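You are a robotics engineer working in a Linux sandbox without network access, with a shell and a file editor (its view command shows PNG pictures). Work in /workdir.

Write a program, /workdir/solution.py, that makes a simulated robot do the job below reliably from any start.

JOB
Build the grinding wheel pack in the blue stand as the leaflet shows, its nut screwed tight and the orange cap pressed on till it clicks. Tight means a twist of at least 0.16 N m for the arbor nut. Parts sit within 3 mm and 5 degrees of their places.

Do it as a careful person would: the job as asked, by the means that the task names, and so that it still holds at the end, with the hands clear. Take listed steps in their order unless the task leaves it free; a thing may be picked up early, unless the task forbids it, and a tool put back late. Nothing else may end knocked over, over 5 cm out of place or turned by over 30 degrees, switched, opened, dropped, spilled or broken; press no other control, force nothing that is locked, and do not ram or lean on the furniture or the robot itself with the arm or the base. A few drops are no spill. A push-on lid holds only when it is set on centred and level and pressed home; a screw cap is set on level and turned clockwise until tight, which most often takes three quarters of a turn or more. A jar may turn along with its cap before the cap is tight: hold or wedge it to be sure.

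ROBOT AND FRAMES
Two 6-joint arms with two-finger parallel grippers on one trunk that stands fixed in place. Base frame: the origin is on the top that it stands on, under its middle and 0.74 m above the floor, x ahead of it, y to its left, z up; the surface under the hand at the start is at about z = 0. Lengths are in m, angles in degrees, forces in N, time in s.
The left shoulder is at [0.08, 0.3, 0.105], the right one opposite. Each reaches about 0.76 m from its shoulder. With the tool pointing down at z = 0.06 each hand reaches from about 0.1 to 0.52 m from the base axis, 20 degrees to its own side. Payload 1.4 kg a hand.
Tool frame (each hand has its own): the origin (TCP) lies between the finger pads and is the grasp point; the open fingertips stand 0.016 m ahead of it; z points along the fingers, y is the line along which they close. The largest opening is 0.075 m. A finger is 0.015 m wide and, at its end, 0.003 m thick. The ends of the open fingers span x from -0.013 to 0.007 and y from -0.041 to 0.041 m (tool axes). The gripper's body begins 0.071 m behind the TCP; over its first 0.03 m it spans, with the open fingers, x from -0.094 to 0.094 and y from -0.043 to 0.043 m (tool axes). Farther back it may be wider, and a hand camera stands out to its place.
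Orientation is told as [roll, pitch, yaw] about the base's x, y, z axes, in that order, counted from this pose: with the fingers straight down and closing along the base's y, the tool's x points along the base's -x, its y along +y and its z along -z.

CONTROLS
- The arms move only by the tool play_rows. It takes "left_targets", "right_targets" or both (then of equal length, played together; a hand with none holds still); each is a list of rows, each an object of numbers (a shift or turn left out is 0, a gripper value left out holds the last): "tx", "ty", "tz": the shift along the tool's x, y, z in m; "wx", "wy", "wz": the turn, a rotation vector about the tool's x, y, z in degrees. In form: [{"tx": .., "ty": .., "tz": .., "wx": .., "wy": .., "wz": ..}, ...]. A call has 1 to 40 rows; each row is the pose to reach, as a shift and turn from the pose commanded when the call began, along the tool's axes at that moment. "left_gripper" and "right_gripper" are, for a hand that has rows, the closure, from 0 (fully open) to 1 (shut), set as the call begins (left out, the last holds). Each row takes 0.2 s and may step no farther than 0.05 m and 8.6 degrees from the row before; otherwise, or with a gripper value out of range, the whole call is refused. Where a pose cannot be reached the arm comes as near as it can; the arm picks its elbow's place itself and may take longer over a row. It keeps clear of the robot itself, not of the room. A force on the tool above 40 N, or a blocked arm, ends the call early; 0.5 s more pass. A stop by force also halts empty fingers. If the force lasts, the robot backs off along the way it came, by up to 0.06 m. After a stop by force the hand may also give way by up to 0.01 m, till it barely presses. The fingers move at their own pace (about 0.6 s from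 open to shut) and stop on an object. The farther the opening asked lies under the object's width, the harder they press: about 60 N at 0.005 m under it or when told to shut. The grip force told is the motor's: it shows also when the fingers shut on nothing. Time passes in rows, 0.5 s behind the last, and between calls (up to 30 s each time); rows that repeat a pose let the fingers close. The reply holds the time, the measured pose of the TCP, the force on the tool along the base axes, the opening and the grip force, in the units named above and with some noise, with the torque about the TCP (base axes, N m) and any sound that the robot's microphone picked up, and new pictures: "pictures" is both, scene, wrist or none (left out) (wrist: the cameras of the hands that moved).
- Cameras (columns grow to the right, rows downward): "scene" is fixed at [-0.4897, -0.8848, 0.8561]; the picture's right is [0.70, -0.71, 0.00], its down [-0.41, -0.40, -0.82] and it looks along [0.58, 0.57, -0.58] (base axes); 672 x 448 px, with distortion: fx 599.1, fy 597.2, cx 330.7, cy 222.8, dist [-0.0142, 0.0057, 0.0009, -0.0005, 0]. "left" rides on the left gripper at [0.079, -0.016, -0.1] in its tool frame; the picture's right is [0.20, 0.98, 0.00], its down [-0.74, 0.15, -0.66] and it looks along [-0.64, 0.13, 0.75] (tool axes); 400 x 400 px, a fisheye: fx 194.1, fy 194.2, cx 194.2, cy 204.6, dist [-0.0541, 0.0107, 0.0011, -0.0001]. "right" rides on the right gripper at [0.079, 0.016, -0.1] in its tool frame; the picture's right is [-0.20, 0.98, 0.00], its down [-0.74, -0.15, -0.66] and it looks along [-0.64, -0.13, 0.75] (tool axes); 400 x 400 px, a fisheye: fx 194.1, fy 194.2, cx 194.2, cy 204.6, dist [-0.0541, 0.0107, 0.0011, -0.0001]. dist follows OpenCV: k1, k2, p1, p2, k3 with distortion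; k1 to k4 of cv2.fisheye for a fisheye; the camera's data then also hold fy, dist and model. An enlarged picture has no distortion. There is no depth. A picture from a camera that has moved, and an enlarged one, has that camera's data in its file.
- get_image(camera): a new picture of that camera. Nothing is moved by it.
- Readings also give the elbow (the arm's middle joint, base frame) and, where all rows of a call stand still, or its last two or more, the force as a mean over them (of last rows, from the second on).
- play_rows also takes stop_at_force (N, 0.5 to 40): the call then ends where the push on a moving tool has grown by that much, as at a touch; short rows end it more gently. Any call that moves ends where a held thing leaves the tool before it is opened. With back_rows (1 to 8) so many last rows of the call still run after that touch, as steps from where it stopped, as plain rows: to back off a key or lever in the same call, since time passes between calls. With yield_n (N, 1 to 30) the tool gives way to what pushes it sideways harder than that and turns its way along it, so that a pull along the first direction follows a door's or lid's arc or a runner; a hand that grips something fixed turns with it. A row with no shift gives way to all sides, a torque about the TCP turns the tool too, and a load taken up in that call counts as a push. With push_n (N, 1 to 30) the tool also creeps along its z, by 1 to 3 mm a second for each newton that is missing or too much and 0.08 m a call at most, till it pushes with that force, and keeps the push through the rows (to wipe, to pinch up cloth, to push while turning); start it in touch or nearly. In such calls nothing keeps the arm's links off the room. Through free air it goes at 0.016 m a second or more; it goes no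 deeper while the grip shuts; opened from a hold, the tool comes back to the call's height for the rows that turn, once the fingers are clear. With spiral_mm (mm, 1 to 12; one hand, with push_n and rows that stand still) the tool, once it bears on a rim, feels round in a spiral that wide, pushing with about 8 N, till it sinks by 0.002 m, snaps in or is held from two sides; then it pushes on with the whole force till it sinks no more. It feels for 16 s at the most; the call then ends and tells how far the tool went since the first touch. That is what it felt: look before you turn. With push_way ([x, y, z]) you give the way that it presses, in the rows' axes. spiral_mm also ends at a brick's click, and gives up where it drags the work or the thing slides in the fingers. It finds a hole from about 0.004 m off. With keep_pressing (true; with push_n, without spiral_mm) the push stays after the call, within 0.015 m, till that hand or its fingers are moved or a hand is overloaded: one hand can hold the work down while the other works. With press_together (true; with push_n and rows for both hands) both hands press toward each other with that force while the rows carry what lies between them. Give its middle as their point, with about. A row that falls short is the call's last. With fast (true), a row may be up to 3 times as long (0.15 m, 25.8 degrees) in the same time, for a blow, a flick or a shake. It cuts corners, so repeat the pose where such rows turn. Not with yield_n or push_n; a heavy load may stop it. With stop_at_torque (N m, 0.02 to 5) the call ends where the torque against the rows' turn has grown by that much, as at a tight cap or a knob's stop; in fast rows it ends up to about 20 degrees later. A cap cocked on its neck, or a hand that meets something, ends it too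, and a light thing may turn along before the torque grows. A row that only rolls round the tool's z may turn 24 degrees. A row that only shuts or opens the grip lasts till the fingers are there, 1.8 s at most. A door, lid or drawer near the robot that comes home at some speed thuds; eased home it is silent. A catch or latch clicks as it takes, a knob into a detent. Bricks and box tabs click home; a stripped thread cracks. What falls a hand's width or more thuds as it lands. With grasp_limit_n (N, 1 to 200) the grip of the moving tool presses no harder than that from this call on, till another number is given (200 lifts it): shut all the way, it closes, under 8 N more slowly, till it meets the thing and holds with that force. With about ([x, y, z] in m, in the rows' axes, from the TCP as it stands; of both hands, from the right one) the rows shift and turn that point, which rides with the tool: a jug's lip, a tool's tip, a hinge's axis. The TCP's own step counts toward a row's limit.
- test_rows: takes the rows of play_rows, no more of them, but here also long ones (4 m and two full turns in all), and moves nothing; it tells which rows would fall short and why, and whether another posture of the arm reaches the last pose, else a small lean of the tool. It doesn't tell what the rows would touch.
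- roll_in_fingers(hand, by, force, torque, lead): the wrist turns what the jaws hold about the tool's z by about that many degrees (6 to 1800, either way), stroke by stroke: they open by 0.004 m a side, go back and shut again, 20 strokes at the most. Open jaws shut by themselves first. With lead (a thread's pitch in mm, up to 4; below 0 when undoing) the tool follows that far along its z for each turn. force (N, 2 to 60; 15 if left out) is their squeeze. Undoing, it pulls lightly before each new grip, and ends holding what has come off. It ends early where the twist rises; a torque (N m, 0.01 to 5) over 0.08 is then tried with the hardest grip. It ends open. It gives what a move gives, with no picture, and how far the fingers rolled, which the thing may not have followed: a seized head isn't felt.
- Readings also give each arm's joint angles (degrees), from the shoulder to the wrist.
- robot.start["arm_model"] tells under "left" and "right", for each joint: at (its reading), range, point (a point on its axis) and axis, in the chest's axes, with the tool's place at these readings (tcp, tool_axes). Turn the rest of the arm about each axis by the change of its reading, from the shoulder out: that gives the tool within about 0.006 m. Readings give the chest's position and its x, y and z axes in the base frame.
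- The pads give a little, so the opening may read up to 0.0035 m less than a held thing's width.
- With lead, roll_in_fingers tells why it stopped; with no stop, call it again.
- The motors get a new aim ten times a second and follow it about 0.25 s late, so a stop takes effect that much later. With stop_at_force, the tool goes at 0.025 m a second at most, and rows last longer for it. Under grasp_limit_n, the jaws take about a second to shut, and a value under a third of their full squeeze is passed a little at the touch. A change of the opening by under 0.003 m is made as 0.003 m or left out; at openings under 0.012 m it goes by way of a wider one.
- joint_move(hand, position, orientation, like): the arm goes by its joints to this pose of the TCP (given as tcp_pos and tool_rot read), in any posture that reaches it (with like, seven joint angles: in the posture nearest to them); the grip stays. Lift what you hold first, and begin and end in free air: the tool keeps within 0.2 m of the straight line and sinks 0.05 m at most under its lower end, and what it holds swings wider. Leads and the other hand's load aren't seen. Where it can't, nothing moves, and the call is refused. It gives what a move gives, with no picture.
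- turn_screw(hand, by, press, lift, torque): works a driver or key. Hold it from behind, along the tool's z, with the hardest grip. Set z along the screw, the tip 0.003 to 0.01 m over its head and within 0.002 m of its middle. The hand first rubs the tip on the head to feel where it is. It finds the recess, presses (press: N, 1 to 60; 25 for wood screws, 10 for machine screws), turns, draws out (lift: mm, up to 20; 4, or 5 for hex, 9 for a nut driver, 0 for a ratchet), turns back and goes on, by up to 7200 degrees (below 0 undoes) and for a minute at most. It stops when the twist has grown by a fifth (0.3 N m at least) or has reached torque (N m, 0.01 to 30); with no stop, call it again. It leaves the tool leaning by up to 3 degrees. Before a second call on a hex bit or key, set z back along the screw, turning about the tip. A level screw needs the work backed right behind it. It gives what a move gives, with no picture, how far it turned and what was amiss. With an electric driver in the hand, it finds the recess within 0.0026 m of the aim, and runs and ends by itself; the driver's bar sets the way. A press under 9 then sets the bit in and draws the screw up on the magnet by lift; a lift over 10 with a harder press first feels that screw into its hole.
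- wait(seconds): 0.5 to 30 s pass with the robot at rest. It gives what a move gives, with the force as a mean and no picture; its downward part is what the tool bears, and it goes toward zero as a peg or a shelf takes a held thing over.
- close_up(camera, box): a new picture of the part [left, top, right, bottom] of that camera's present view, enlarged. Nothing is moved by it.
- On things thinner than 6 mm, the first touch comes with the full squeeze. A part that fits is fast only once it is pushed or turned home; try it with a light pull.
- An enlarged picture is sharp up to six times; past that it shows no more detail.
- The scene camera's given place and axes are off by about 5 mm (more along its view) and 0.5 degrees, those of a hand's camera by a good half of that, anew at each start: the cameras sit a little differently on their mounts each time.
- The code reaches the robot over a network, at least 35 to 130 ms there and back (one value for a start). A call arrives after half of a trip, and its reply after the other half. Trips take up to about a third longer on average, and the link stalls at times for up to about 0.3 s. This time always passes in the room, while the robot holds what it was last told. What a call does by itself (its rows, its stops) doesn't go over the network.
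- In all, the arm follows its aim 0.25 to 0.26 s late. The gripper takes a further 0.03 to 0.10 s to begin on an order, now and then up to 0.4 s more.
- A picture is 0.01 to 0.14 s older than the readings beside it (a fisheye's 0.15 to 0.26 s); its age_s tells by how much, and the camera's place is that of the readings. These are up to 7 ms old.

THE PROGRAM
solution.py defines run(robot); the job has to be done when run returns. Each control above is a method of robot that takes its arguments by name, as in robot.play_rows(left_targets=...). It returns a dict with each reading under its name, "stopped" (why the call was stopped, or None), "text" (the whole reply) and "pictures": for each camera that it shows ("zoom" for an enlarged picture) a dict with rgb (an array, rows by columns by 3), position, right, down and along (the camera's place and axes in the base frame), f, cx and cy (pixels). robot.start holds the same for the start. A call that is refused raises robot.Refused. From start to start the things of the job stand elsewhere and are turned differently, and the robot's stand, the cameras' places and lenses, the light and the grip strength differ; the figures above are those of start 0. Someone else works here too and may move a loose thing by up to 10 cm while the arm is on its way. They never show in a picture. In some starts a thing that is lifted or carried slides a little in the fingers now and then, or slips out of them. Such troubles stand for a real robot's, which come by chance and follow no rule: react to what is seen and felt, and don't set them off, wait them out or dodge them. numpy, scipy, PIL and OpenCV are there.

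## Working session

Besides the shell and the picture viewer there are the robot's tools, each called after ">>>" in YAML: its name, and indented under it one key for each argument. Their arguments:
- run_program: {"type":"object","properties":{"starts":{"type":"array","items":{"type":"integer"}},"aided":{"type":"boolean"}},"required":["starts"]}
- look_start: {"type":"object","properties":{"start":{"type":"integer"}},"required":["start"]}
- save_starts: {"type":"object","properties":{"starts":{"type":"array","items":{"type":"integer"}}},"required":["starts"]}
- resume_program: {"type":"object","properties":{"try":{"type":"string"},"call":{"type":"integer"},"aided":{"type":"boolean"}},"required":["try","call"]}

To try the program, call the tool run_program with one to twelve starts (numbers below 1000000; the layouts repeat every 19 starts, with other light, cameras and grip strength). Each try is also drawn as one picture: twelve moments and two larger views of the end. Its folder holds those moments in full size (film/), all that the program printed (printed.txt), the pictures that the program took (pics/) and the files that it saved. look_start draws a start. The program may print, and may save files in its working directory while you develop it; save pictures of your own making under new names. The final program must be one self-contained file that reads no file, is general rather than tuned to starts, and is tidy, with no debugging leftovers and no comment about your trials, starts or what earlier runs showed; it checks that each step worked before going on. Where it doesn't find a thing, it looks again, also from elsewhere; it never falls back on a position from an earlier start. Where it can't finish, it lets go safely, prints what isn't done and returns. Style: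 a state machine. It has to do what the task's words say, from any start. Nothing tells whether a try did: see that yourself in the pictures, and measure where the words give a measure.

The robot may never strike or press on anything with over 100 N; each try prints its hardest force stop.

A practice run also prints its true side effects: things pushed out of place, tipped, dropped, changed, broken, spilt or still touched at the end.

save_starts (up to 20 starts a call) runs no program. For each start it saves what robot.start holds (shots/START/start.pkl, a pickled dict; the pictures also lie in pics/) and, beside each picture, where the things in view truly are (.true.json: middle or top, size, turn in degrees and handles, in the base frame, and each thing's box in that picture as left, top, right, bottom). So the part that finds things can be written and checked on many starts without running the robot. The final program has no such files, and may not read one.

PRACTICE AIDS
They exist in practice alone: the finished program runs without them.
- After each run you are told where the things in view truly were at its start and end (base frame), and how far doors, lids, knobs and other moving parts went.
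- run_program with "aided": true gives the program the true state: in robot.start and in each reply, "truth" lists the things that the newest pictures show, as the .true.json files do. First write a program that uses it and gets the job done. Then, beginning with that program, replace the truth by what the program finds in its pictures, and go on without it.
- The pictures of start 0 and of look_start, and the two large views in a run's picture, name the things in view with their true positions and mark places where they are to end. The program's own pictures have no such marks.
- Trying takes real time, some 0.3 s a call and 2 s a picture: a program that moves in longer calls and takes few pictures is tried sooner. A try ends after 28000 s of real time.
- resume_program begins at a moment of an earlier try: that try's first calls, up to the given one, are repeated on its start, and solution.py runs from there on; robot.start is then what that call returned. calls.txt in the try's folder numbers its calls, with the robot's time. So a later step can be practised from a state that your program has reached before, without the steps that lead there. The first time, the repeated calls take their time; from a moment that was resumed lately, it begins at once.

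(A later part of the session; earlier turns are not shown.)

```bash
cd /workdir && python3 -c "
import json
for s in range(20):
    th={}
    L=[]
    for c in ['scene','left','right']:
        d=json.load(open(f'shots/{s}/pics/000_{c}.true.json'))
        for t in d['things']:
            key=(t['name'],tuple(t['centre']))
            if key not in th: th[key]=[t,'']
            if 'box' in t: th[key][1]+=c[0]
    print('==',s)
    for k,(t,v) in th.items():
        print('  ',t['name'],t['centre'],t.get('size'),t.get('yaw'),t.get('tilt'),t.get('foot_top_z'),v)
"
```

```text
== 0
   arbor stand [0.298, -0.087, 0.023] [0.14, 0.14, 0.045] -88.0 0 [0.0, 0.045] slr
   grinding arbor [0.363, -0.395, 0.087] [0.04, 0.04, 0.156] -90.0 0 [0.009, 0.165] sr
   red spacer [0.398, -0.262, 0.013] [0.032, 0.032, 0.01] 62.0 0 [0.008, 0.018] sr
   gold flat wheel [0.388, 0.064, 0.013] [0.058, 0.058, 0.01] 117.0 0 [0.008, 0.018] slr
   blue spacer [0.411, -0.088, 0.008] [0.032, 0.032, 0.015] -166.0 0 [0.0, 0.015] lr
   green bevel wheel [0.363, 0.255, 0.014] [0.056, 0.056, 0.012] -90.0 0 [0.008, 0.02] sl
   red spacer [0.228, -0.253, 0.011] [0.032, 0.032, 0.01] 53.0 27 [-0.003, 0.026] sr
   purple cup wheel [0.16, 0.065, 0.009] [0.058, 0.058, 0.017] -88.0 0 [0.0, 0.017] s
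   brass washer [0.49, 0.229, 0.004] [0.038, 0.038, 0.008] 126.0 0 [0.0, 0.008] sl
   arbor nut [0.082, 0.131, 0.006] [0.04, 0.04, 0.012] 92.0 0 [0.0, 0.012] s
   thread cap [0.162, -0.507, 0.008] [0.026, 0.026, 0.015] 155.0 0 [0.0, 0.015] s
   spacer board [0.32, -0.31, 0.015] [0.26, 0.175, 0.029] -90.0 0 [0.0, 0.029] sr
   wheel board [0.32, 0.17, 0.007] [0.26, 0.175, 0.013] -90.0 0 [0.0, 0.013] slr
   duster [0.286, 0.442, 0.023] None None None None sl
   leaflet [0.568, -0.076, 0.133] [0.42, 0.193, 0.265] -95.0 0 [0.0, 0.265] slr
== 1
   arbor stand [0.31, 0.021, 0.023] [0.14, 0.14, 0.045] -92.0 0 [0.0, 0.045] slr
   grinding arbor [0.363, -0.295, 0.087] [0.04, 0.04, 0.156] -90.0 0 [0.009, 0.165] sr
   red spacer [0.262, -0.328, 0.013] [0.032, 0.032, 0.01] 22.0 0 [0.008, 0.018] sr
   gold flat wheel [0.339, 0.155, 0.013] [0.058, 0.058, 0.01] -30.0 0 [0.008, 0.018] sl
   blue spacer [0.098, -0.132, 0.008] [0.032, 0.032, 0.015] 111.0 0 [0.0, 0.015] s
   green bevel wheel [0.372, 0.346, 0.014] [0.056, 0.056, 0.012] -91.0 0 [0.008, 0.02] sl
   red spacer [0.459, -0.251, 0.005] [0.032, 0.032, 0.01] -8.0 0 [0.0, 0.01] sr
   purple cup wheel [0.182, 0.302, 0.009] [0.058, 0.058, 0.017] 165.0 0 [0.0, 0.017] s
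   yellow spacer [0.2, -0.123, 0.011] [0.032, 0.032, 0.022] -24.0 0 [0.0, 0.022] s
   brass washer [0.432, 0.134, 0.008] [0.038, 0.038, 0.008] 0.0 13 [0.0, 0.016] slr
   arbor nut [0.512, 0.312, 0.006] [0.04, 0.04, 0.012] -141.0 0 [0.0, 0.012] sl
   thread cap [0.164, -0.011, 0.008] [0.026, 0.026, 0.015] 136.0 0 [0.0, 0.015] s
   wheel board [0.328, 0.262, 0.007] [0.26, 0.175, 0.013] -91.0 0 [0.0, 0.013] sl
   spacer board [0.32, -0.21, 0.015] [0.26, 0.175, 0.029] -90.0 0 [0.0, 0.029] sr
   duster [0.286, 0.542, 0.023] None None None None sl
   leaflet [0.566, 0.049, 0.133] [0.42, 0.193, 0.265] -91.0 0 [0.0, 0.265] slr
== 2
   arbor stand [0.315, 0.148, 0.023] [0.14, 0.14, 0.045] -87.0 0 [0.0, 0.045] sl
   grinding arbor [0.363, -0.195, 0.087] [0.04, 0.04, 0.156] -90.0 0 [0.009, 0.165] r
   red spacer [0.334, -0.054, 0.013] [0.032, 0.032, 0.01] -11.0 0 [0.008, 0.018] sr
   gold flat wheel [0.322, 0.278, 0.013] [0.058, 0.058, 0.01] 12.0 0 [0.008, 0.018] sl
   blue spacer [0.258, -0.284, 0.008] [0.032, 0.032, 0.015] 41.0 0 [0.0, 0.015] sr
   green bevel wheel [0.363, 0.455, 0.014] [0.056, 0.056, 0.012] -90.0 0 [0.008, 0.02] sl
   red spacer [0.176, -0.047, 0.005] [0.032, 0.032, 0.01] -46.0 0 [0.0, 0.01] s
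   purple cup wheel [0.096, 0.475, 0.009] [0.058, 0.058, 0.017] 66.0 0 [0.0, 0.017] s
   yellow spacer [0.47, -0.243, 0.011] [0.032, 0.032, 0.022] 22.0 0 [0.0, 0.022] sr
   brass washer [0.169, 0.247, 0.004] [0.038, 0.038, 0.008] -109.0 0 [0.0, 0.008] s
   arbor nut [0.471, 0.53, 0.006] [0.04, 0.04, 0.012] 165.0 0 [0.0, 0.012] sl
   thread cap [0.279, -0.195, 0.016] [0.026, 0.026, 0.015] 103.0 0 [0.008, 0.023] sr
   wheel board [0.32, 0.37, 0.007] [0.26, 0.175, 0.013] -90.0 0 [0.0, 0.013] sl
   leaflet [0.557, 0.134, 0.133] [0.42, 0.193, 0.265] -94.0 0 [0.0, 0.265] slr
   spacer board [0.32, -0.11, 0.015] [0.26, 0.175, 0.029] -90.0 0 [0.0, 0.029] slr
   duster [0.286, 0.642, 0.023] None None None None sl
== 3
   arbor stand [0.266, 0.132, 0.023] [0.14, 0.14, 0.045] -90.0 0 [0.0, 0.045] sl
   grinding arbor [0.363, -0.195, 0.087] [0.04, 0.04, 0.156] -90.0 0 [0.009, 0.165] sr
   red spacer [0.241, -0.14, 0.013] [0.032, 0.032, 0.01] 16.0 0 [0.008, 0.018] sr
   gold flat wheel [0.254, 0.256, 0.013] [0.058, 0.058, 0.01] 78.0 0 [0.008, 0.018] sl
   blue spacer [0.404, 0.06, 0.008] [0.032, 0.032, 0.015] -7.0 0 [0.0, 0.015] slr
   green bevel wheel [0.363, 0.455, 0.014] [0.056, 0.056, 0.012] -90.0 0 [0.008, 0.02] sl
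   red spacer [0.415, -0.121, 0.01] [0.032, 0.032, 0.01] 169.0 22 [-0.001, 0.022] slr
   purple cup wheel [0.171, 0.345, 0.009] [0.058, 0.058, 0.017] -14.0 0 [0.0, 0.017] s
   yellow spacer [0.454, -0.186, 0.011] [0.032, 0.032, 0.022] 42.0 0 [0.0, 0.022] lr
   brass washer [0.4, 0.379, 0.012] [0.038, 0.038, 0.008] -17.0 0 [0.008, 0.016] sl
   arbor nut [0.457, 0.463, 0.006] [0.04, 0.04, 0.012] 55.0 0 [0.0, 0.012] sl
   thread cap [0.071, -0.126, 0.008] [0.026, 0.026, 0.015] 157.0 0 [0.0, 0.015] s
   wheel board [0.32, 0.37, 0.007] [0.26, 0.175, 0.013] -90.0 0 [0.0, 0.013] sl
   spacer board [0.32, -0.11, 0.015] [0.26, 0.175, 0.029] -90.0 0 [0.0, 0.029] slr
   leaflet [0.578, 0.103, 0.133] [0.42, 0.193, 0.265] -96.0 0 [0.0, 0.265] slr
   duster [0.286, 0.642, 0.023] None None None None sl
== 4
   arbor stand [0.29, -0.151, 0.023] [0.14, 0.14, 0.045] -88.0 0 [0.0, 0.045] sr
   grinding arbor [0.366, -0.486, 0.087] [0.04, 0.04, 0.156] -93.0 0 [0.009, 0.165] r
   red spacer [0.194, -0.506, 0.005] [0.032, 0.032, 0.01] -120.0 0 [0.0, 0.01] sr
   gold flat wheel [0.085, -0.1, 0.005] [0.058, 0.058, 0.01] 69.0 0 [0.0, 0.01] s
   blue spacer [0.408, -0.268, 0.014] [0.032, 0.032, 0.015] -7.0 29 [-0.001, 0.029] sr
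   green bevel wheel [0.363, 0.155, 0.014] [0.056, 0.056, 0.012] -90.0 0 [0.008, 0.02] sl
   red spacer [0.347, -0.318, 0.013] [0.032, 0.032, 0.01] 43.0 0 [0.008, 0.018] sr
   purple cup wheel [0.158, 0.081, 0.009] [0.058, 0.058, 0.017] -132.0 0 [0.0, 0.017] s
   yellow spacer [0.299, -0.457, 0.019] [0.032, 0.032, 0.022] 162.0 0 [0.008, 0.03] r
   brass washer [0.567, 0.101, 0.004] [0.038, 0.038, 0.008] -74.0 0 [0.0, 0.008] sl
   arbor nut [0.362, 0.013, 0.014] [0.04, 0.04, 0.012] -89.0 0 [0.008, 0.02] slr
   thread cap [0.2, -0.334, 0.008] [0.026, 0.026, 0.015] -139.0 0 [0.0, 0.015] sr
   duster [0.286, 0.342, 0.023] None None None None sl
   spacer board [0.328, -0.398, 0.015] [0.26, 0.175, 0.029] -93.0 0 [0.0, 0.029] sr
   leaflet [0.554, -0.178, 0.133] [0.42, 0.193, 0.265] -90.0 0 [0.0, 0.265] slr
   wheel board [0.32, 0.07, 0.007] [0.26, 0.175, 0.013] -90.0 0 [0.0, 0.013] slr
== 5
   arbor stand [0.29, 0.13, 0.023] [0.14, 0.14, 0.045] -90.0 0 [0.0, 0.045] sl
   grinding arbor [0.363, -0.195, 0.087] [0.04, 0.04, 0.156] -90.0 0 [0.009, 0.165] r
   red spacer [0.251, -0.176, 0.013] [0.032, 0.032, 0.01] 111.0 0 [0.008, 0.018] sr
   gold flat wheel [0.237, 0.328, 0.013] [0.058, 0.058, 0.01] -71.0 0 [0.008, 0.018] sl
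   blue spacer [0.367, 0.028, 0.013] [0.032, 0.032, 0.015] 98.0 23 [-0.001, 0.027] slr
   green bevel wheel [0.362, 0.455, 0.014] [0.056, 0.056, 0.012] -90.0 0 [0.008, 0.02] sl
   red spacer [0.515, -0.13, 0.005] [0.032, 0.032, 0.01] -150.0 0 [0.0, 0.01] lr
   purple cup wheel [0.372, 0.255, 0.017] [0.058, 0.058, 0.017] -62.0 0 [0.008, 0.025] sl
   yellow spacer [0.07, -0.114, 0.011] [0.032, 0.032, 0.022] -91.0 0 [0.0, 0.022] s
   brass washer [0.346, 0.335, 0.012] [0.038, 0.038, 0.008] 152.0 0 [0.008, 0.016] sl
   arbor nut [0.241, 0.463, 0.014] [0.04, 0.04, 0.012] 104.0 0 [0.008, 0.02] sl
   thread cap [0.284, -0.248, 0.012] [0.026, 0.026, 0.015] -76.0 28 [-0.002, 0.026] sr
   wheel board [0.32, 0.37, 0.007] [0.26, 0.175, 0.013] -90.0 0 [0.0, 0.013] sl
   leaflet [0.551, 0.145, 0.133] [0.42, 0.193, 0.265] -88.0 0 [0.0, 0.265] slr
   spacer board [0.32, -0.11, 0.015] [0.26, 0.175, 0.029] -90.0 0 [0.0, 0.029] slr
   duster [0.286, 0.642, 0.023] None None None None sl
== 6
   arbor stand [0.248, -0.101, 0.023] [0.14, 0.14, 0.045] -90.0 0 [0.0, 0.045] sr
   grinding arbor [0.298, -0.463, 0.087] [0.04, 0.04, 0.156] -89.0 0 [0.009, 0.165] sr
   red spacer [0.297, -0.521, 0.009] [0.032, 0.032, 0.01] 14.0 17 [-0.001, 0.02] sr
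   gold flat wheel [0.332, 0.037, 0.013] [0.058, 0.058, 0.01] -23.0 0 [0.008, 0.018] slr
   blue spacer [0.153, -0.285, 0.012] [0.032, 0.032, 0.015] -67.0 17 [-0.002, 0.025] s
   green bevel wheel [0.309, 0.213, 0.014] [0.056, 0.056, 0.012] -92.0 0 [0.008, 0.02] l
   red spacer [0.355, -0.38, 0.009] [0.032, 0.032, 0.01] -105.0 17 [-0.001, 0.02] sr
   purple cup wheel [0.477, 0.153, 0.009] [0.058, 0.058, 0.017] 69.0 0 [0.0, 0.017] l
   yellow spacer [0.413, -0.451, 0.011] [0.032, 0.032, 0.022] -77.0 0 [0.0, 0.022] sr
   brass washer [0.062, 0.143, 0.004] [0.038, 0.038, 0.008] -52.0 0 [0.0, 0.008] s
   arbor nut [0.185, 0.221, 0.014] [0.04, 0.04, 0.012] -113.0 0 [0.008, 0.02] s
   thread cap [0.261, -0.218, 0.008] [0.026, 0.026, 0.015] 5.0 0 [0.0, 0.015] sr
   spacer board [0.255, -0.378, 0.015] [0.26, 0.175, 0.029] -89.0 0 [0.0, 0.029] sr
   leaflet [0.519, -0.116, 0.133] [0.42, 0.193, 0.265] -92.0 0 [0.0, 0.265] slr
   duster [0.236, 0.392, 0.023] None None None None sl
   wheel board [0.264, 0.129, 0.007] [0.26, 0.175, 0.013] -92.0 0 [0.0, 0.013] slr
== 7
   arbor stand [0.28, 0.025, 0.023] [0.14, 0.14, 0.045] -82.0 0 [0.0, 0.045] slr
   grinding arbor [0.363, -0.295, 0.087] [0.04, 0.04, 0.156] -90.0 0 [0.009, 0.165] sr
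   gold flat wheel [0.152, 0.2, 0.005] [0.058, 0.058, 0.01] 3.0 0 [0.0, 0.01] s
   blue spacer [0.407, -0.172, 0.016] [0.032, 0.032, 0.015] 88.0 0 [0.008, 0.023] sr
   green bevel wheel [0.336, 0.351, 0.014] [0.056, 0.056, 0.012] -83.0 0 [0.008, 0.02] sl
   red spacer [0.282, -0.403, 0.005] [0.032, 0.032, 0.01] -23.0 0 [0.0, 0.01] sr
   purple cup wheel [0.524, 0.406, 0.009] [0.058, 0.058, 0.017] -15.0 0 [0.0, 0.017] s
   yellow spacer [0.305, -0.347, 0.017] [0.032, 0.032, 0.022] -39.0 29 [-0.004, 0.037] sr
   brass washer [0.445, 0.332, 0.004] [0.038, 0.038, 0.008] -46.0 0 [0.0, 0.008] sl
   arbor nut [0.152, 0.399, 0.006] [0.04, 0.04, 0.012] 112.0 0 [0.0, 0.012] s
   thread cap [0.07, -0.154, 0.008] [0.026, 0.026, 0.015] 145.0 0 [0.0, 0.015] s
   wheel board [0.304, 0.262, 0.007] [0.26, 0.175, 0.013] -83.0 0 [0.0, 0.013] sl
   spacer board [0.32, -0.21, 0.015] [0.26, 0.175, 0.029] -90.0 0 [0.0, 0.029] slr
   duster [0.286, 0.542, 0.023] None None None None sl
   leaflet [0.582, 0.05, 0.133] [0.42, 0.193, 0.265] -90.0 0 [0.0, 0.265] slr
== 8
   arbor stand [0.298, -0.071, 0.023] [0.14, 0.14, 0.045] -74.0 0 [0.0, 0.045] slr
   grinding arbor [0.363, -0.395, 0.087] [0.04, 0.04, 0.156] -90.0 0 [0.009, 0.165] sr
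   red spacer [0.306, -0.439, 0.013] [0.032, 0.032, 0.01] -94.0 0 [0.008, 0.018] sr
   gold flat wheel [0.064, 0.154, 0.005] [0.058, 0.058, 0.01] 35.0 0 [0.0, 0.01] s
   blue spacer [0.363, -0.334, 0.016] [0.032, 0.032, 0.015] -8.0 0 [0.008, 0.023] sr
   green bevel wheel [0.365, 0.257, 0.014] [0.056, 0.056, 0.012] -89.0 0 [0.008, 0.02] sl
   red spacer [0.47, -0.391, 0.005] [0.032, 0.032, 0.01] 129.0 0 [0.0, 0.01] sr
   purple cup wheel [0.146, -0.007, 0.009] [0.058, 0.058, 0.017] -56.0 0 [0.0, 0.017] s
   yellow spacer [0.204, -0.296, 0.011] [0.032, 0.032, 0.022] 180.0 0 [0.0, 0.022] s
   brass washer [0.366, 0.172, 0.012] [0.038, 0.038, 0.008] -89.0 0 [0.008, 0.016] sl
   arbor nut [0.371, 0.097, 0.014] [0.04, 0.04, 0.012] -66.0 0 [0.008, 0.02] sl
   thread cap [0.143, -0.434, 0.008] [0.026, 0.026, 0.015] -48.0 0 [0.0, 0.015] s
   spacer board [0.32, -0.31, 0.015] [0.26, 0.175, 0.029] -90.0 0 [0.0, 0.029] sr
   wheel board [0.324, 0.171, 0.007] [0.26, 0.175, 0.013] -89.0 0 [0.0, 0.013] slr
   duster [0.286, 0.442, 0.023] None None None None sl
   leaflet [0.539, -0.074, 0.133] [0.42, 0.193, 0.265] -89.0 0 [0.0, 0.265] slr
== 9
   arbor stand [0.282, -0.077, 0.023] [0.14, 0.14, 0.045] -93.0 0 [0.0, 0.045] slr
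   grinding arbor [0.366, -0.384, 0.087] [0.04, 0.04, 0.156] -85.0 0 [0.009, 0.165] sr
   red spacer [0.237, -0.308, 0.013] [0.032, 0.032, 0.01] 51.0 0 [0.008, 0.018] sr
   gold flat wheel [0.377, 0.117, 0.013] [0.058, 0.058, 0.01] -180.0 0 [0.008, 0.018] sl
   blue spacer [0.337, -0.251, 0.016] [0.032, 0.032, 0.015] -146.0 0 [0.008, 0.023] sr
   green bevel wheel [0.379, 0.245, 0.014] [0.056, 0.056, 0.012] -95.0 0 [0.008, 0.02] sl
   red spacer [0.236, -0.381, 0.013] [0.032, 0.032, 0.01] 136.0 0 [0.008, 0.018] sr
   purple cup wheel [0.283, 0.303, 0.015] [0.058, 0.058, 0.017] 177.0 19 [-0.002, 0.033] sl
   yellow spacer [0.154, -0.5, 0.011] [0.032, 0.032, 0.022] -125.0 0 [0.0, 0.022] s
   brass washer [0.396, -0.034, 0.004] [0.038, 0.038, 0.008] -89.0 0 [0.0, 0.008] slr
   arbor nut [0.263, 0.031, 0.012] [0.04, 0.04, 0.012] -92.0 18 [0.0, 0.024] sl
   thread cap [0.403, -0.202, 0.013] [0.026, 0.026, 0.015] 46.0 29 [-0.003, 0.028] sr
   spacer board [0.316, -0.303, 0.015] [0.26, 0.175, 0.029] -85.0 0 [0.0, 0.029] sr
   wheel board [0.33, 0.164, 0.007] [0.26, 0.175, 0.013] -95.0 0 [0.0, 0.013] slr
   duster [0.286, 0.442, 0.023] None None None None sl
   leaflet [0.572, -0.095, 0.133] [0.42, 0.193, 0.265] -91.0 0 [0.0, 0.265] slr
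== 10
   arbor stand [0.319, -0.179, 0.023] [0.14, 0.14, 0.045] -94.0 0 [0.0, 0.045] sr
   grinding arbor [0.362, -0.495, 0.087] [0.04, 0.04, 0.156] -90.0 0 [0.009, 0.165] sr
   red spacer [0.457, -0.529, 0.005] [0.032, 0.032, 0.01] -178.0 0 [0.0, 0.01] sr
   gold flat wheel [0.216, 0.002, 0.013] [0.058, 0.058, 0.01] 110.0 0 [0.008, 0.018] s
   blue spacer [0.225, -0.629, 0.008] [0.032, 0.032, 0.015] 13.0 0 [0.0, 0.015] sr
   green bevel wheel [0.348, 0.127, 0.014] [0.056, 0.056, 0.012] -93.0 0 [0.008, 0.02] sl
   red spacer [0.122, -0.508, 0.005] [0.032, 0.032, 0.01] -77.0 0 [0.0, 0.01] s
   purple cup wheel [0.21, 0.086, 0.015] [0.058, 0.058, 0.017] 168.0 18 [-0.003, 0.033] s
   yellow spacer [0.359, -0.348, 0.019] [0.032, 0.032, 0.022] -32.0 0 [0.008, 0.03] sr
   brass washer [0.394, 0.027, 0.01] [0.038, 0.038, 0.008] -123.0 20 [-0.003, 0.023] slr
   arbor nut [0.368, -0.043, 0.014] [0.04, 0.04, 0.012] 175.0 0 [0.008, 0.02] slr
   thread cap [0.234, -0.424, 0.016] [0.026, 0.026, 0.015] -92.0 0 [0.008, 0.023] sr
   duster [0.286, 0.342, 0.023] None None None None sl
   spacer board [0.32, -0.41, 0.015] [0.26, 0.175, 0.029] -90.0 0 [0.0, 0.029] sr
   leaflet [0.569, -0.166, 0.133] [0.42, 0.193, 0.265] -93.0 0 [0.0, 0.265] slr
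   wheel board [0.301, 0.044, 0.007] [0.26, 0.175, 0.013] -93.0 0 [0.0, 0.013] slr
== 11
   arbor stand [0.293, -0.179, 0.023] [0.14, 0.14, 0.045] -90.0 0 [0.0, 0.045] sr
   grinding arbor [0.354, -0.494, 0.087] [0.04, 0.04, 0.156] -94.0 0 [0.009, 0.165] sr
   red spacer [0.177, -0.373, 0.005] [0.032, 0.032, 0.01] 158.0 0 [0.0, 0.01] s
   gold flat wheel [0.373, -0.042, 0.013] [0.058, 0.058, 0.01] 7.0 0 [0.008, 0.018] slr
   blue spacer [0.165, -0.439, 0.008] [0.032, 0.032, 0.015] -37.0 0 [0.0, 0.015] sr
   green bevel wheel [0.363, 0.155, 0.014] [0.056, 0.056, 0.012] -90.0 0 [0.008, 0.02] l
   red spacer [0.288, -0.648, 0.005] [0.032, 0.032, 0.01] 27.0 0 [0.0, 0.01] sr
   purple cup wheel [0.111, -0.097, 0.009] [0.058, 0.058, 0.017] 176.0 0 [0.0, 0.017] s
   yellow spacer [0.391, -0.295, 0.019] [0.032, 0.032, 0.022] -69.0 0 [0.008, 0.03] sr
   brass washer [0.094, 0.098, 0.004] [0.038, 0.038, 0.008] -94.0 0 [0.0, 0.008] s
   arbor nut [0.563, 0.131, 0.006] [0.04, 0.04, 0.012] -109.0 0 [0.0, 0.012] lr
   duster [0.286, 0.342, 0.023] None None None None sl
   spacer board [0.317, -0.406, 0.015] [0.26, 0.175, 0.029] -94.0 0 [0.0, 0.029] sr
   leaflet [0.573, -0.162, 0.133] [0.42, 0.193, 0.265] -87.0 0 [0.0, 0.265] slr
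   wheel board [0.32, 0.07, 0.007] [0.26, 0.175, 0.013] -90.0 0 [0.0, 0.013] slr
== 12
   arbor stand [0.295, 0.012, 0.023] [0.14, 0.14, 0.045] -88.0 0 [0.0, 0.045] slr
   grinding arbor [0.363, -0.295, 0.087] [0.04, 0.04, 0.156] -90.0 0 [0.009, 0.165] r
   red spacer [0.479, -0.233, 0.005] [0.032, 0.032, 0.01] -108.0 0 [0.0, 0.01] r
   gold flat wheel [0.114, 0.152, 0.005] [0.058, 0.058, 0.01] 170.0 0 [0.0, 0.01] s
   blue spacer [0.244, -0.353, 0.012] [0.032, 0.032, 0.015] 24.0 17 [-0.002, 0.025] sr
   green bevel wheel [0.368, 0.338, 0.014] [0.056, 0.056, 0.012] -90.0 0 [0.008, 0.02] sl
   red spacer [0.411, -0.405, 0.005] [0.032, 0.032, 0.01] 126.0 0 [0.0, 0.01] sr
   purple cup wheel [0.38, 0.183, 0.017] [0.058, 0.058, 0.017] 2.0 0 [0.008, 0.025] sl
   yellow spacer [0.223, -0.168, 0.016] [0.032, 0.032, 0.022] 96.0 22 [-0.001, 0.033] s
   brass washer [0.495, 0.406, 0.004] [0.038, 0.038, 0.008] 43.0 0 [0.0, 0.008] s
   arbor nut [0.292, 0.193, 0.014] [0.04, 0.04, 0.012] -32.0 0 [0.008, 0.02] sl
   thread cap [0.422, -0.145, 0.008] [0.026, 0.026, 0.015] -118.0 0 [0.0, 0.015] sr
   wheel board [0.326, 0.253, 0.007] [0.26, 0.175, 0.013] -90.0 0 [0.0, 0.013] sl
   spacer board [0.32, -0.21, 0.015] [0.26, 0.175, 0.029] -90.0 0 [0.0, 0.029] slr
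   duster [0.286, 0.542, 0.023] None None None None sl
   leaflet [0.583, 0.022, 0.133] [0.42, 0.193, 0.265] -95.0 0 [0.0, 0.265] slr
== 13
   arbor stand [0.318, -0.088, 0.023] [0.14, 0.14, 0.045] -88.0 0 [0.0, 0.045] slr
   grinding arbor [0.363, -0.395, 0.087] [0.04, 0.04, 0.156] -90.0 0 [0.009, 0.165] sr
   gold flat wheel [0.072, 0.078, 0.005] [0.058, 0.058, 0.01] 6.0 0 [0.0, 0.01] s
   blue spacer [0.154, -0.114, 0.008] [0.032, 0.032, 0.015] 140.0 0 [0.0, 0.015] s
   green bevel wheel [0.38, 0.244, 0.014] [0.056, 0.056, 0.012] -90.0 0 [0.008, 0.02] l
   red spacer [0.235, -0.401, 0.013] [0.032, 0.032, 0.01] -26.0 0 [0.008, 0.018] sr
   purple cup wheel [0.155, 0.063, 0.009] [0.058, 0.058, 0.017] 97.0 0 [0.0, 0.017] s
   yellow spacer [0.235, -0.343, 0.019] [0.032, 0.032, 0.022] -81.0 0 [0.008, 0.03] sr
   brass washer [0.163, 0.22, 0.004] [0.038, 0.038, 0.008] 143.0 0 [0.0, 0.008] s
   arbor nut [0.36, 0.069, 0.014] [0.04, 0.04, 0.012] 62.0 0 [0.008, 0.02] slr
   thread cap [0.309, -0.271, 0.016] [0.026, 0.026, 0.015] 153.0 0 [0.008, 0.023] sr
   spacer board [0.32, -0.31, 0.015] [0.26, 0.175, 0.029] -90.0 0 [0.0, 0.029] sr
   wheel board [0.338, 0.159, 0.007] [0.26, 0.175, 0.013] -90.0 0 [0.0, 0.013] slr
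   duster [0.286, 0.442, 0.023] None None None None sl
   leaflet [0.584, -0.06, 0.133] [0.42, 0.193, 0.265] -91.0 0 [0.0, 0.265] slr
== 14
   arbor stand [0.221, -0.13, 0.023] [0.14, 0.14, 0.045] -97.0 0 [0.0, 0.045] sr
   grinding arbor [0.313, -0.445, 0.087] [0.04, 0.04, 0.156] -90.0 0 [0.009, 0.165] sr
   red spacer [0.296, -0.585, 0.005] [0.032, 0.032, 0.01] 154.0 0 [0.0, 0.01] sr
   gold flat wheel [0.185, 0.056, 0.013] [0.058, 0.058, 0.01] -168.0 0 [0.008, 0.018] s
   blue spacer [0.058, -0.464, 0.008] [0.032, 0.032, 0.015] -158.0 0 [0.0, 0.015] s
   green bevel wheel [0.306, 0.198, 0.014] [0.056, 0.056, 0.012] -89.0 0 [0.008, 0.02] sl
   red spacer [0.346, -0.237, 0.013] [0.032, 0.032, 0.01] -58.0 0 [0.008, 0.018] sr
   purple cup wheel [0.12, 0.162, 0.009] [0.058, 0.058, 0.017] 142.0 0 [0.0, 0.017] s
   yellow spacer [0.341, -0.089, 0.011] [0.032, 0.032, 0.022] -76.0 0 [0.0, 0.022] r
   brass washer [0.33, 0.071, 0.012] [0.038, 0.038, 0.008] 165.0 0 [0.008, 0.016] sl
   arbor nut [0.221, 0.231, 0.014] [0.04, 0.04, 0.012] 140.0 0 [0.008, 0.02] sl
   thread cap [0.198, -0.443, 0.016] [0.026, 0.026, 0.015] -159.0 0 [0.008, 0.023] sr
   spacer board [0.27, -0.36, 0.015] [0.26, 0.175, 0.029] -90.0 0 [0.0, 0.029] sr
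   duster [0.236, 0.392, 0.023] None None None None sl
   leaflet [0.507, -0.101, 0.133] [0.42, 0.193, 0.265] -86.0 0 [0.0, 0.265] slr
   wheel board [0.264, 0.112, 0.007] [0.26, 0.175, 0.013] -89.0 0 [0.0, 0.013] slr
== 15
   arbor stand [0.297, 0.033, 0.023] [0.14, 0.14, 0.045] -88.0 0 [0.0, 0.045] slr
   grinding arbor [0.363, -0.295, 0.087] [0.04, 0.04, 0.156] -90.0 0 [0.009, 0.165] sr
   red spacer [0.458, -0.275, 0.005] [0.032, 0.032, 0.01] -28.0 0 [0.0, 0.01] sr
   gold flat wheel [0.289, 0.206, 0.013] [0.058, 0.058, 0.01] -168.0 0 [0.008, 0.018] sl
   blue spacer [0.282, -0.185, 0.016] [0.032, 0.032, 0.015] -101.0 0 [0.008, 0.023] sr
   green bevel wheel [0.354, 0.338, 0.014] [0.056, 0.056, 0.012] -92.0 0 [0.008, 0.02] sl
   red spacer [0.227, -0.415, 0.005] [0.032, 0.032, 0.01] -70.0 0 [0.0, 0.01] sr
   purple cup wheel [0.232, 0.361, 0.017] [0.058, 0.058, 0.017] -21.0 0 [0.008, 0.025] sl
   yellow spacer [0.254, -0.088, 0.019] [0.032, 0.032, 0.022] 14.0 0 [0.008, 0.03] s
   brass washer [0.357, 0.454, 0.004] [0.038, 0.038, 0.008] 174.0 0 [0.0, 0.008] sl
   arbor nut [0.527, 0.308, 0.006] [0.04, 0.04, 0.012] 37.0 0 [0.0, 0.012] sl
   thread cap [0.087, -0.138, 0.008] [0.026, 0.026, 0.015] -150.0 0 [0.0, 0.015] s
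   wheel board [0.309, 0.254, 0.007] [0.26, 0.175, 0.013] -92.0 0 [0.0, 0.013] sl
   spacer board [0.32, -0.21, 0.015] [0.26, 0.175, 0.029] -90.0 0 [0.0, 0.029] slr
   duster [0.286, 0.542, 0.023] None None None None sl
   leaflet [0.574, 0.04, 0.133] [0.42, 0.193, 0.265] -90.0 0 [0.0, 0.265] slr
== 16
   arbor stand [0.287, -0.168, 0.023] [0.14, 0.14, 0.045] -86.0 0 [0.0, 0.045] sr
   grinding arbor [0.363, -0.495, 0.087] [0.04, 0.04, 0.156] -90.0 0 [0.009, 0.165] sr
   red spacer [0.22, -0.435, 0.009] [0.032, 0.032, 0.01] 99.0 18 [-0.001, 0.02] sr
   gold flat wheel [0.235, 0.162, 0.013] [0.058, 0.058, 0.01] 116.0 0 [0.008, 0.018] sl
   blue spacer [0.282, -0.381, 0.016] [0.032, 0.032, 0.015] -164.0 0 [0.008, 0.023] sr
   green bevel wheel [0.362, 0.155, 0.014] [0.056, 0.056, 0.012] -90.0 0 [0.008, 0.02] sl
   red spacer [0.412, -0.227, 0.005] [0.032, 0.032, 0.01] -50.0 0 [0.0, 0.01] sr
   purple cup wheel [0.135, 0.014, 0.009] [0.058, 0.058, 0.017] 132.0 0 [0.0, 0.017] s
   yellow spacer [0.359, -0.552, 0.015] [0.032, 0.032, 0.022] -96.0 19 [-0.001, 0.032] sr
   brass washer [0.421, -0.047, 0.009] [0.038, 0.038, 0.008] -91.0 15 [0.0, 0.017] slr
   arbor nut [0.506, 0.169, 0.006] [0.04, 0.04, 0.012] 139.0 0 [0.0, 0.012] lr
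   thread cap [0.191, -0.286, 0.008] [0.026, 0.026, 0.015] -36.0 0 [0.0, 0.015] s
   duster [0.286, 0.342, 0.023] None None None None sl
   spacer board [0.32, -0.41, 0.015] [0.26, 0.175, 0.029] -90.0 0 [0.0, 0.029] sr
   leaflet [0.575, -0.164, 0.133] [0.42, 0.193, 0.265] -91.0 0 [0.0, 0.265] slr
   wheel board [0.32, 0.07, 0.007] [0.26, 0.175, 0.013] -90.0 0 [0.0, 0.013] slr
== 17
   arbor stand [0.29, 0.03, 0.023] [0.14, 0.14, 0.045] -90.0 0 [0.0, 0.045] slr
   grinding arbor [0.353, -0.309, 0.087] [0.04, 0.04, 0.156] -86.0 0 [0.009, 0.165] sr
   red spacer [0.394, -0.006, 0.005] [0.032, 0.032, 0.01] -88.0 0 [0.0, 0.01] slr
   gold flat wheel [0.112, 0.155, 0.005] [0.058, 0.058, 0.01] 41.0 0 [0.0, 0.01] s
   blue spacer [0.391, -0.212, 0.016] [0.032, 0.032, 0.015] 2.0 0 [0.008, 0.023] r
   green bevel wheel [0.362, 0.355, 0.014] [0.056, 0.056, 0.012] -90.0 0 [0.008, 0.02] sl
   red spacer [0.365, -0.082, 0.01] [0.032, 0.032, 0.01] -168.0 19 [-0.001, 0.021] sr
   purple cup wheel [0.503, 0.334, 0.009] [0.058, 0.058, 0.017] -67.0 0 [0.0, 0.017] sl
   yellow spacer [0.485, -0.339, 0.011] [0.032, 0.032, 0.022] -109.0 0 [0.0, 0.022] sr
   brass washer [0.334, 0.141, 0.012] [0.038, 0.038, 0.008] 72.0 0 [0.008, 0.016] sl
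   arbor nut [0.275, 0.396, 0.014] [0.04, 0.04, 0.012] 105.0 0 [0.008, 0.02] sl
   thread cap [0.321, -0.098, 0.016] [0.026, 0.026, 0.015] -178.0 0 [0.008, 0.023] sr
   wheel board [0.32, 0.27, 0.007] [0.26, 0.175, 0.013] -90.0 0 [0.0, 0.013] sl
   spacer board [0.304, -0.227, 0.015] [0.26, 0.175, 0.029] -86.0 0 [0.0, 0.029] sr
   leaflet [0.535, 0.038, 0.133] [0.42, 0.193, 0.265] -91.0 0 [0.0, 0.265] slr
   duster [0.286, 0.542, 0.023] None None None None sl
== 18
   arbor stand [0.284, 0.113, 0.023] [0.14, 0.14, 0.045] -94.0 0 [0.0, 0.045] sl
   grinding arbor [0.363, -0.195, 0.087] [0.04, 0.04, 0.156] -90.0 0 [0.009, 0.165] sr
   red spacer [0.239, -0.286, 0.005] [0.032, 0.032, 0.01] -64.0 0 [0.0, 0.01] sr
   gold flat wheel [0.314, 0.297, 0.013] [0.058, 0.058, 0.01] 25.0 0 [0.008, 0.018] sl
   blue spacer [0.571, -0.129, 0.008] [0.032, 0.032, 0.015] 160.0 0 [0.0, 0.015] r
   green bevel wheel [0.363, 0.455, 0.014] [0.056, 0.056, 0.012] -90.0 0 [0.008, 0.02] sl
   red spacer [0.174, -0.06, 0.005] [0.032, 0.032, 0.01] -8.0 0 [0.0, 0.01] s
   purple cup wheel [0.162, 0.332, 0.009] [0.058, 0.058, 0.017] 86.0 0 [0.0, 0.017] s
   yellow spacer [0.401, -0.074, 0.019] [0.032, 0.032, 0.022] -23.0 0 [0.008, 0.03] lr
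   brass washer [0.392, 0.334, 0.012] [0.038, 0.038, 0.008] 37.0 0 [0.008, 0.016] sl
   arbor nut [0.487, 0.39, 0.006] [0.04, 0.04, 0.012] 172.0 0 [0.0, 0.012] s
   thread cap [0.336, -0.297, 0.008] [0.026, 0.026, 0.015] 89.0 0 [0.0, 0.015] sr
   wheel board [0.32, 0.37, 0.007] [0.26, 0.175, 0.013] -90.0 0 [0.0, 0.013] sl
   spacer board [0.32, -0.11, 0.015] [0.26, 0.175, 0.029] -90.0 0 [0.0, 0.029] slr
   leaflet [0.582, 0.125, 0.133] [0.42, 0.193, 0.265] -87.0 0 [0.0, 0.265] slr
   duster [0.286, 0.642, 0.023] None None None None sl
== 19
   arbor stand [0.298, -0.087, 0.023] [0.14, 0.14, 0.045] -88.0 0 [0.0, 0.045] slr
   grinding arbor [0.363, -0.395, 0.087] [0.04, 0.04, 0.156] -90.0 0 [0.009, 0.165] sr
   red spacer [0.398, -0.262, 0.013] [0.032, 0.032, 0.01] 62.0 0 [0.008, 0.018] sr
   gold flat wheel [0.388, 0.064, 0.013] [0.058, 0.058, 0.01] 117.0 0 [0.008, 0.018] slr
   blue spacer [0.411, -0.088, 0.008] [0.032, 0.032, 0.015] -166.0 0 [0.0, 0.015] slr
   green bevel wheel [0.363, 0.255, 0.014] [0.056, 0.056, 0.012] -90.0 0 [0.008, 0.02] sl
   red spacer [0.228, -0.253, 0.011] [0.032, 0.032, 0.01] 53.0 27 [-0.003, 0.026] sr
   purple cup wheel [0.16, 0.065, 0.009] [0.058, 0.058, 0.017] -88.0 0 [0.0, 0.017] s
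   yellow spacer [0.137, -0.247, 0.011] [0.032, 0.032, 0.022] 71.0 0 [0.0, 0.022] s
   brass washer [0.49, 0.229, 0.004] [0.038, 0.038, 0.008] 126.0 0 [0.0, 0.008] sl
   arbor nut [0.082, 0.131, 0.006] [0.04, 0.04, 0.012] 92.0 0 [0.0, 0.012] s
   thread cap [0.162, -0.507, 0.008] [0.026, 0.026, 0.015] 155.0 0 [0.0, 0.015] s
   spacer board [0.32, -0.31, 0.015] [0.26, 0.175, 0.029] -90.0 0 [0.0, 0.029] sr
   wheel board [0.32, 0.17, 0.007] [0.26, 0.175, 0.013] -90.0 0 [0.0, 0.013] slr
   duster [0.286, 0.442, 0.023] None None None None sl
   leaflet [0.568, -0.076, 0.133] [0.42, 0.193, 0.265] -95.0 0 [0.0, 0.265] slr
```

```bash
cd /workdir && python3 -c "
from PIL import Image
for k in range(0,20,6):
    ims=[Image.open(f'shots/{s}/pics/000_scene.png') for s in range(k,min(20,k+6))]
    W=Image.new('RGB',(672*2,448*3))
    for i,im in enumerate(ims): W.paste(im,((i%2)*672,(i//2)*448))
    W.save(f'/tmp/m{k}.png')
"
```

```text
(no output)
```

View /tmp/m0.png

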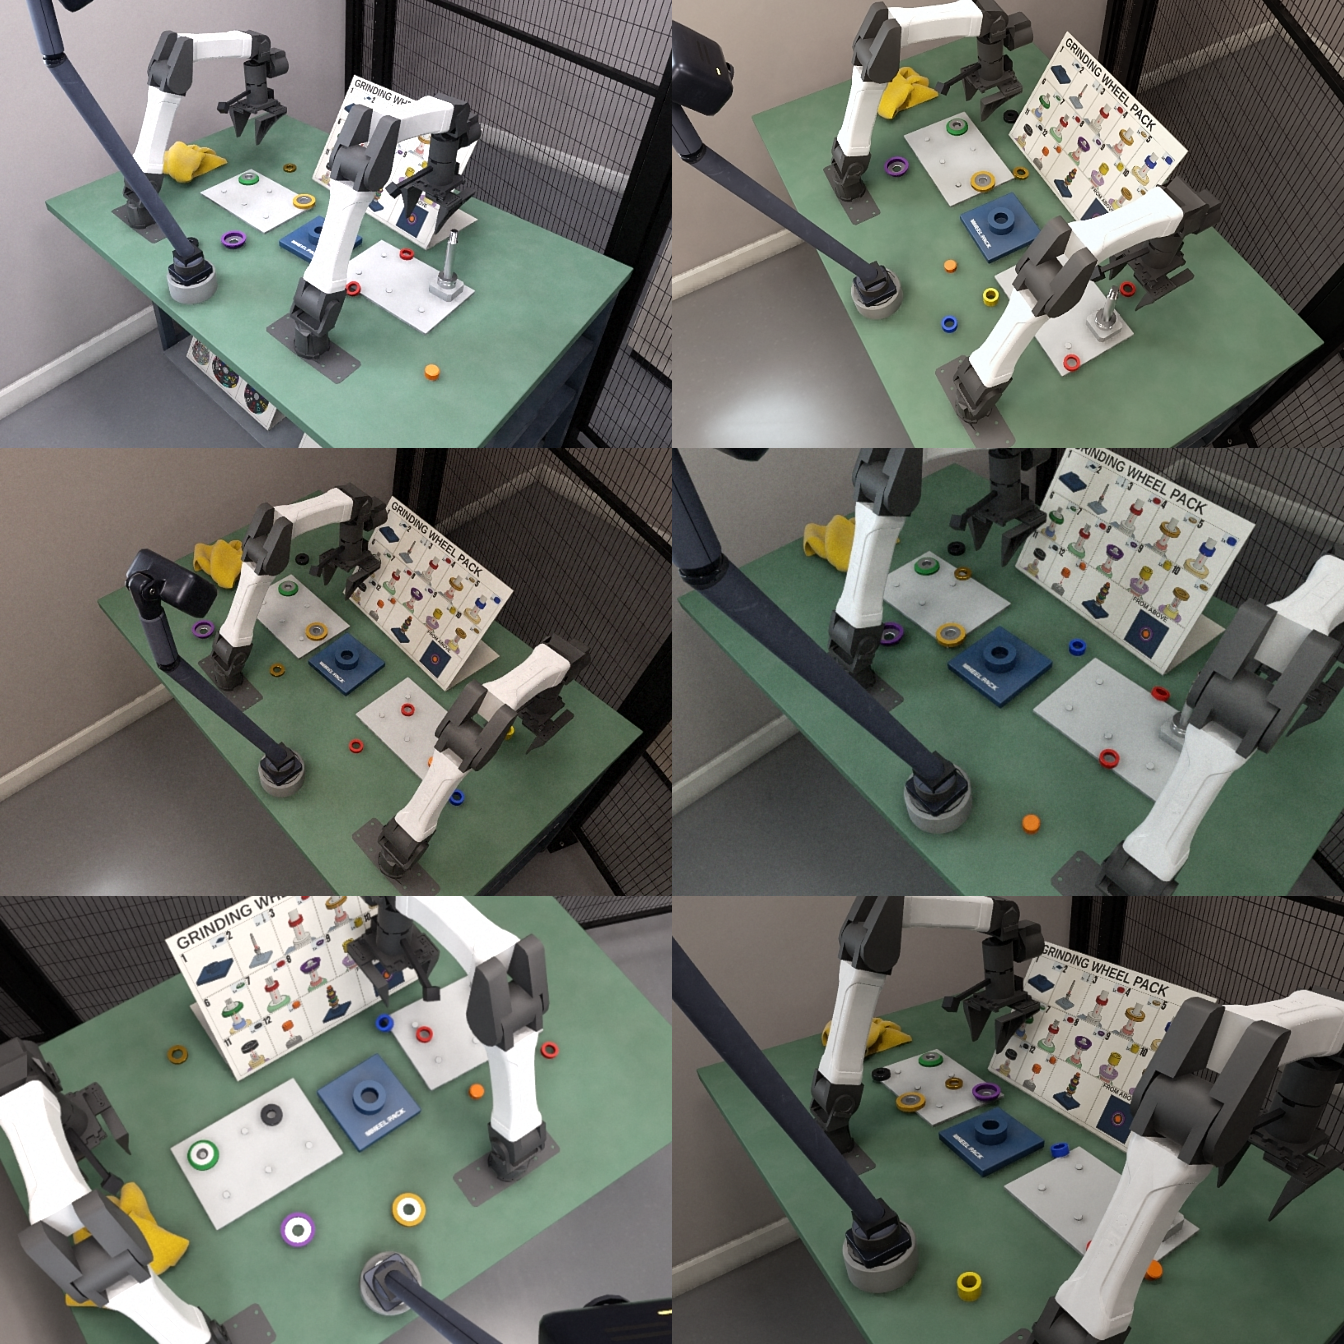

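```bash
cd /workdir && cat > solution.py <<'EOF'
import numpy as np, cv2, json, pickle
def proj(p, P):
    d = np.array(P) - p['position']
    return (p['cx'] + p['f'] * d @ p['right'] / (d @ p['along']), p['cy'] + p['f'] * d @ p['down'] / (d @ p['along']))
def run(robot):
    s = robot.start
    print(json.dumps(s['truth']))
    T = {}
    tr = s['truth']
    things = tr['things'] if isinstance(tr, dict) and 'things' in tr else tr
    print(type(tr))
    r = robot.close_up(camera='scene', box=[340, 0, 590, 230])
    print({k: (v if k != 'pictures' else {c: {a: (b.shape if a == 'rgb' else b) for a, b in p.items()} for c, p in v.items()}) for k, v in r.items()})
    for box in ([360,0,470,80],[440,10,560,110],[480,50,590,150],[340,50,450,140],[420,80,540,170],[340,90,440,170],[400,120,520,220],[270,170,390,260]):
        robot.close_up(camera='scene', box=box)
EOF
```

```text
(no output)
```

>>> run_program:
  starts: [3]
  aided: true

```text
start 3: the program ran to its end; ended at 1 s after 9 calls; force stops 0; side effects: none; picture: runs/002_start3/film.png
truly, at the start (base frame, m): arbor stand middle [0.266, 0.132, 0.023], turned -90.0 degrees; grinding arbor middle [0.363, -0.195, 0.087], turned -90.0 degrees; red spacer middle [0.241, -0.14, 0.013], turned 16.0 degrees; gold flat wheel middle [0.254, 0.256, 0.013], turned 78.0 degrees; blue spacer middle [0.404, 0.06, 0.008], turned -7.0 degrees; green bevel wheel middle [0.363, 0.455, 0.014], turned -90.0 degrees; red spacer middle [0.415, -0.121, 0.01], turned 169.0 degrees; purple cup wheel middle [0.171, 0.345, 0.009], turned -14.0 degrees; yellow spacer middle [0.454, -0.186, 0.011], turned 42.0 degrees; brass washer middle [0.4, 0.379, 0.012], turned -17.0 degrees; arbor nut middle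 [0.457, 0.463, 0.006], turned 55.0 degrees; thread cap middle [0.071, -0.126, 0.008], turned 157.0 degrees; wheel board middle [0.32, 0.37, 0.007], turned -90.0 degrees; spacer board middle [0.32, -0.11, 0.015], turned -90.0 degrees; leaflet middle [0.578, 0.103, 0.133], turned -96.0 degrees; duster middle [0.286, 0.642, 0.023], its own corners [[0.331, 0.68, 0.001], [0.387, 0.584, 0.002], [0.283, 0.656, 0.058], [0.262, 0.745, 0.001]], 23% lying open
truly, at the end (base frame, m): arbor stand middle [0.266, 0.132, 0.023], turned -90.0 degrees; grinding arbor middle [0.363, -0.195, 0.087], turned -90.0 degrees; red spacer middle [0.241, -0.14, 0.013], turned 16.0 degrees; gold flat wheel middle [0.254, 0.256, 0.013], turned 78.0 degrees; blue spacer middle [0.404, 0.06, 0.008], turned -7.0 degrees; green bevel wheel middle [0.363, 0.455, 0.014], turned -90.0 degrees; red spacer middle [0.415, -0.121, 0.01], turned 169.0 degrees; purple cup wheel middle [0.171, 0.345, 0.009], turned -14.0 degrees; yellow spacer middle [0.454, -0.186, 0.011], turned 42.0 degrees; brass washer middle [0.4, 0.379, 0.012], turned -17.0 degrees; arbor nut middle [0.457, 0.463, 0.006], turned 55.0 degrees; thread cap middle [0.071, -0.126, 0.008], turned 157.0 degrees; wheel board middle [0.32, 0.37, 0.007], turned -90.0 degrees; spacer board middle [0.32, -0.11, 0.015], turned -90.0 degrees; leaflet middle [0.578, 0.103, 0.133], turned -96.0 degrees; duster middle [0.286, 0.642, 0.023], its own corners [[0.331, 0.68, 0.001], [0.387, 0.584, 0.002], [0.283, 0.656, 0.058], [0.262, 0.745, 0.001]], 23% lying open
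, 0.156], 'yaw': -90.0, 'tilt': 0, 'foot_top_z': [0.009, 0.165]}, {'name': 'red spacer', 'centre': [0.241, -0.14, 0.013], 'size': [0.032, 0.032, 0.01], 'yaw': 16.0, 'tilt': 0, 'foot_top_z': [0.008, 0.018]}, {'name': 'gold flat wheel', 'centre': [0.254, 0.256, 0.013], 'size': [0.058, 0.058, 0.01], 'yaw': 78.0, 'tilt': 0, 'foot_top_z': [0.008, 0.018]}, {'name': 'blue spacer', 'centre': [0.404, 0.06, 0.008], 'size': [0.032, 0.032, 0.015], 'yaw': -7.0, 'tilt': 0, 'foot_top_z': [0.0, 0.015]}, {'name': 'green bevel wheel', 'centre': [0.363, 0.455, 0.014], 'size': [0.056, 0.056, 0.012], 'yaw': -90.0, 'tilt': 0, 'foot_top_z': [0.008, 0.02]}, {'name': 'red spacer', 'centre': [0.415, -0.121, 0.01], 'size': [0.032, 0.032, 0.01], 'yaw': 169.0, 'tilt': 22, 'foot_top_z': [-0.001, 0.022]}, {'name': 'purple cup wheel', 'centre': [0.171, 0.345, 0.009], 'size': [0.058, 0.058, 0.017], 'yaw': -14.0, 'tilt': 0, 'foot_top_z': [0.0, 0.017]}, {'name': 'yellow spacer', 'centre': [0.454, -0.186, 0.011], 'size': [0.032, 0.032, 0.022], 'yaw': 42.0, 'tilt': 0, 'foot_top_z': [0.0, 0.022]}, {'name': 'brass washer', 'centre': [0.4, 0.379, 0.012], 'size': [0.038, 0.038, 0.008], 'yaw': -17.0, 'tilt': 0, 'foot_top_z': [0.008, 0.016]}, {'name': 'arbor nut', 'centre': [0.457, 0.463, 0.006], 'size': [0.04, 0.04, 0.012], 'yaw': 55.0, 'tilt': 0, 'foot_top_z': [0.0, 0.012]}, {'name': 'thread cap', 'centre': [0.071, -0.126, 0.008], 'size': [0.026, 0.026, 0.015], 'yaw': 157.0, 'tilt': 0, 'foot_top_z': [0.0, 0.015]}, {'name': 'wheel board', 'centre': [0.32, 0.37, 0.007], 'size': [0.26, 0.175, 0.013], 'yaw': -90.0, 'tilt': 0, 'foot_top_z': [0.0, 0.013]}, {'name': 'spacer board', 'centre': [0.32, -0.11, 0.015], 'size': [0.26, 0.175, 0.029], 'yaw': -90.0, 'tilt': 0, 'foot_top_z': [0.0, 0.029]}, {'name': 'leaflet', 'centre':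 [0.578, 0.103, 0.133], 'size': [0.42, 0.193, 0.265], 'yaw': -96.0, 'tilt': 0, 'foot_top_z': [0.0, 0.265]}, {'name': 'duster', 'centre': [0.286, 0.642, 0.023], 'corners': [[0.387, 0.584, 0.002], [0.342, 0.713, 0.015], [0.211, 0.709, 0.017], [0.238, 0.546, 0.024]], 'top_z': 0.062, 'own_corners': [[0.331, 0.68, 0.001], [0.387, 0.584, 0.002], [0.283, 0.656, 0.058], [0.262, 0.745, 0.001]], 'lies_open': 0.23}], 'pictures': {'zoom': {'position': array([-0.2333, -0.3709,  0.7898]), 'right': array([ 0.707 , -0.7072,  0.    ]), 'down': array([-0.5211, -0.5209, -0.6761]), 'along': array([ 0.4782,  0.478 , -0.7368]), 'f': 1111.3, 'cx': 75.2, 'cy': 434.1, 'age_s': 0.055, 'rgb': (448, 672, 3)}}}
```

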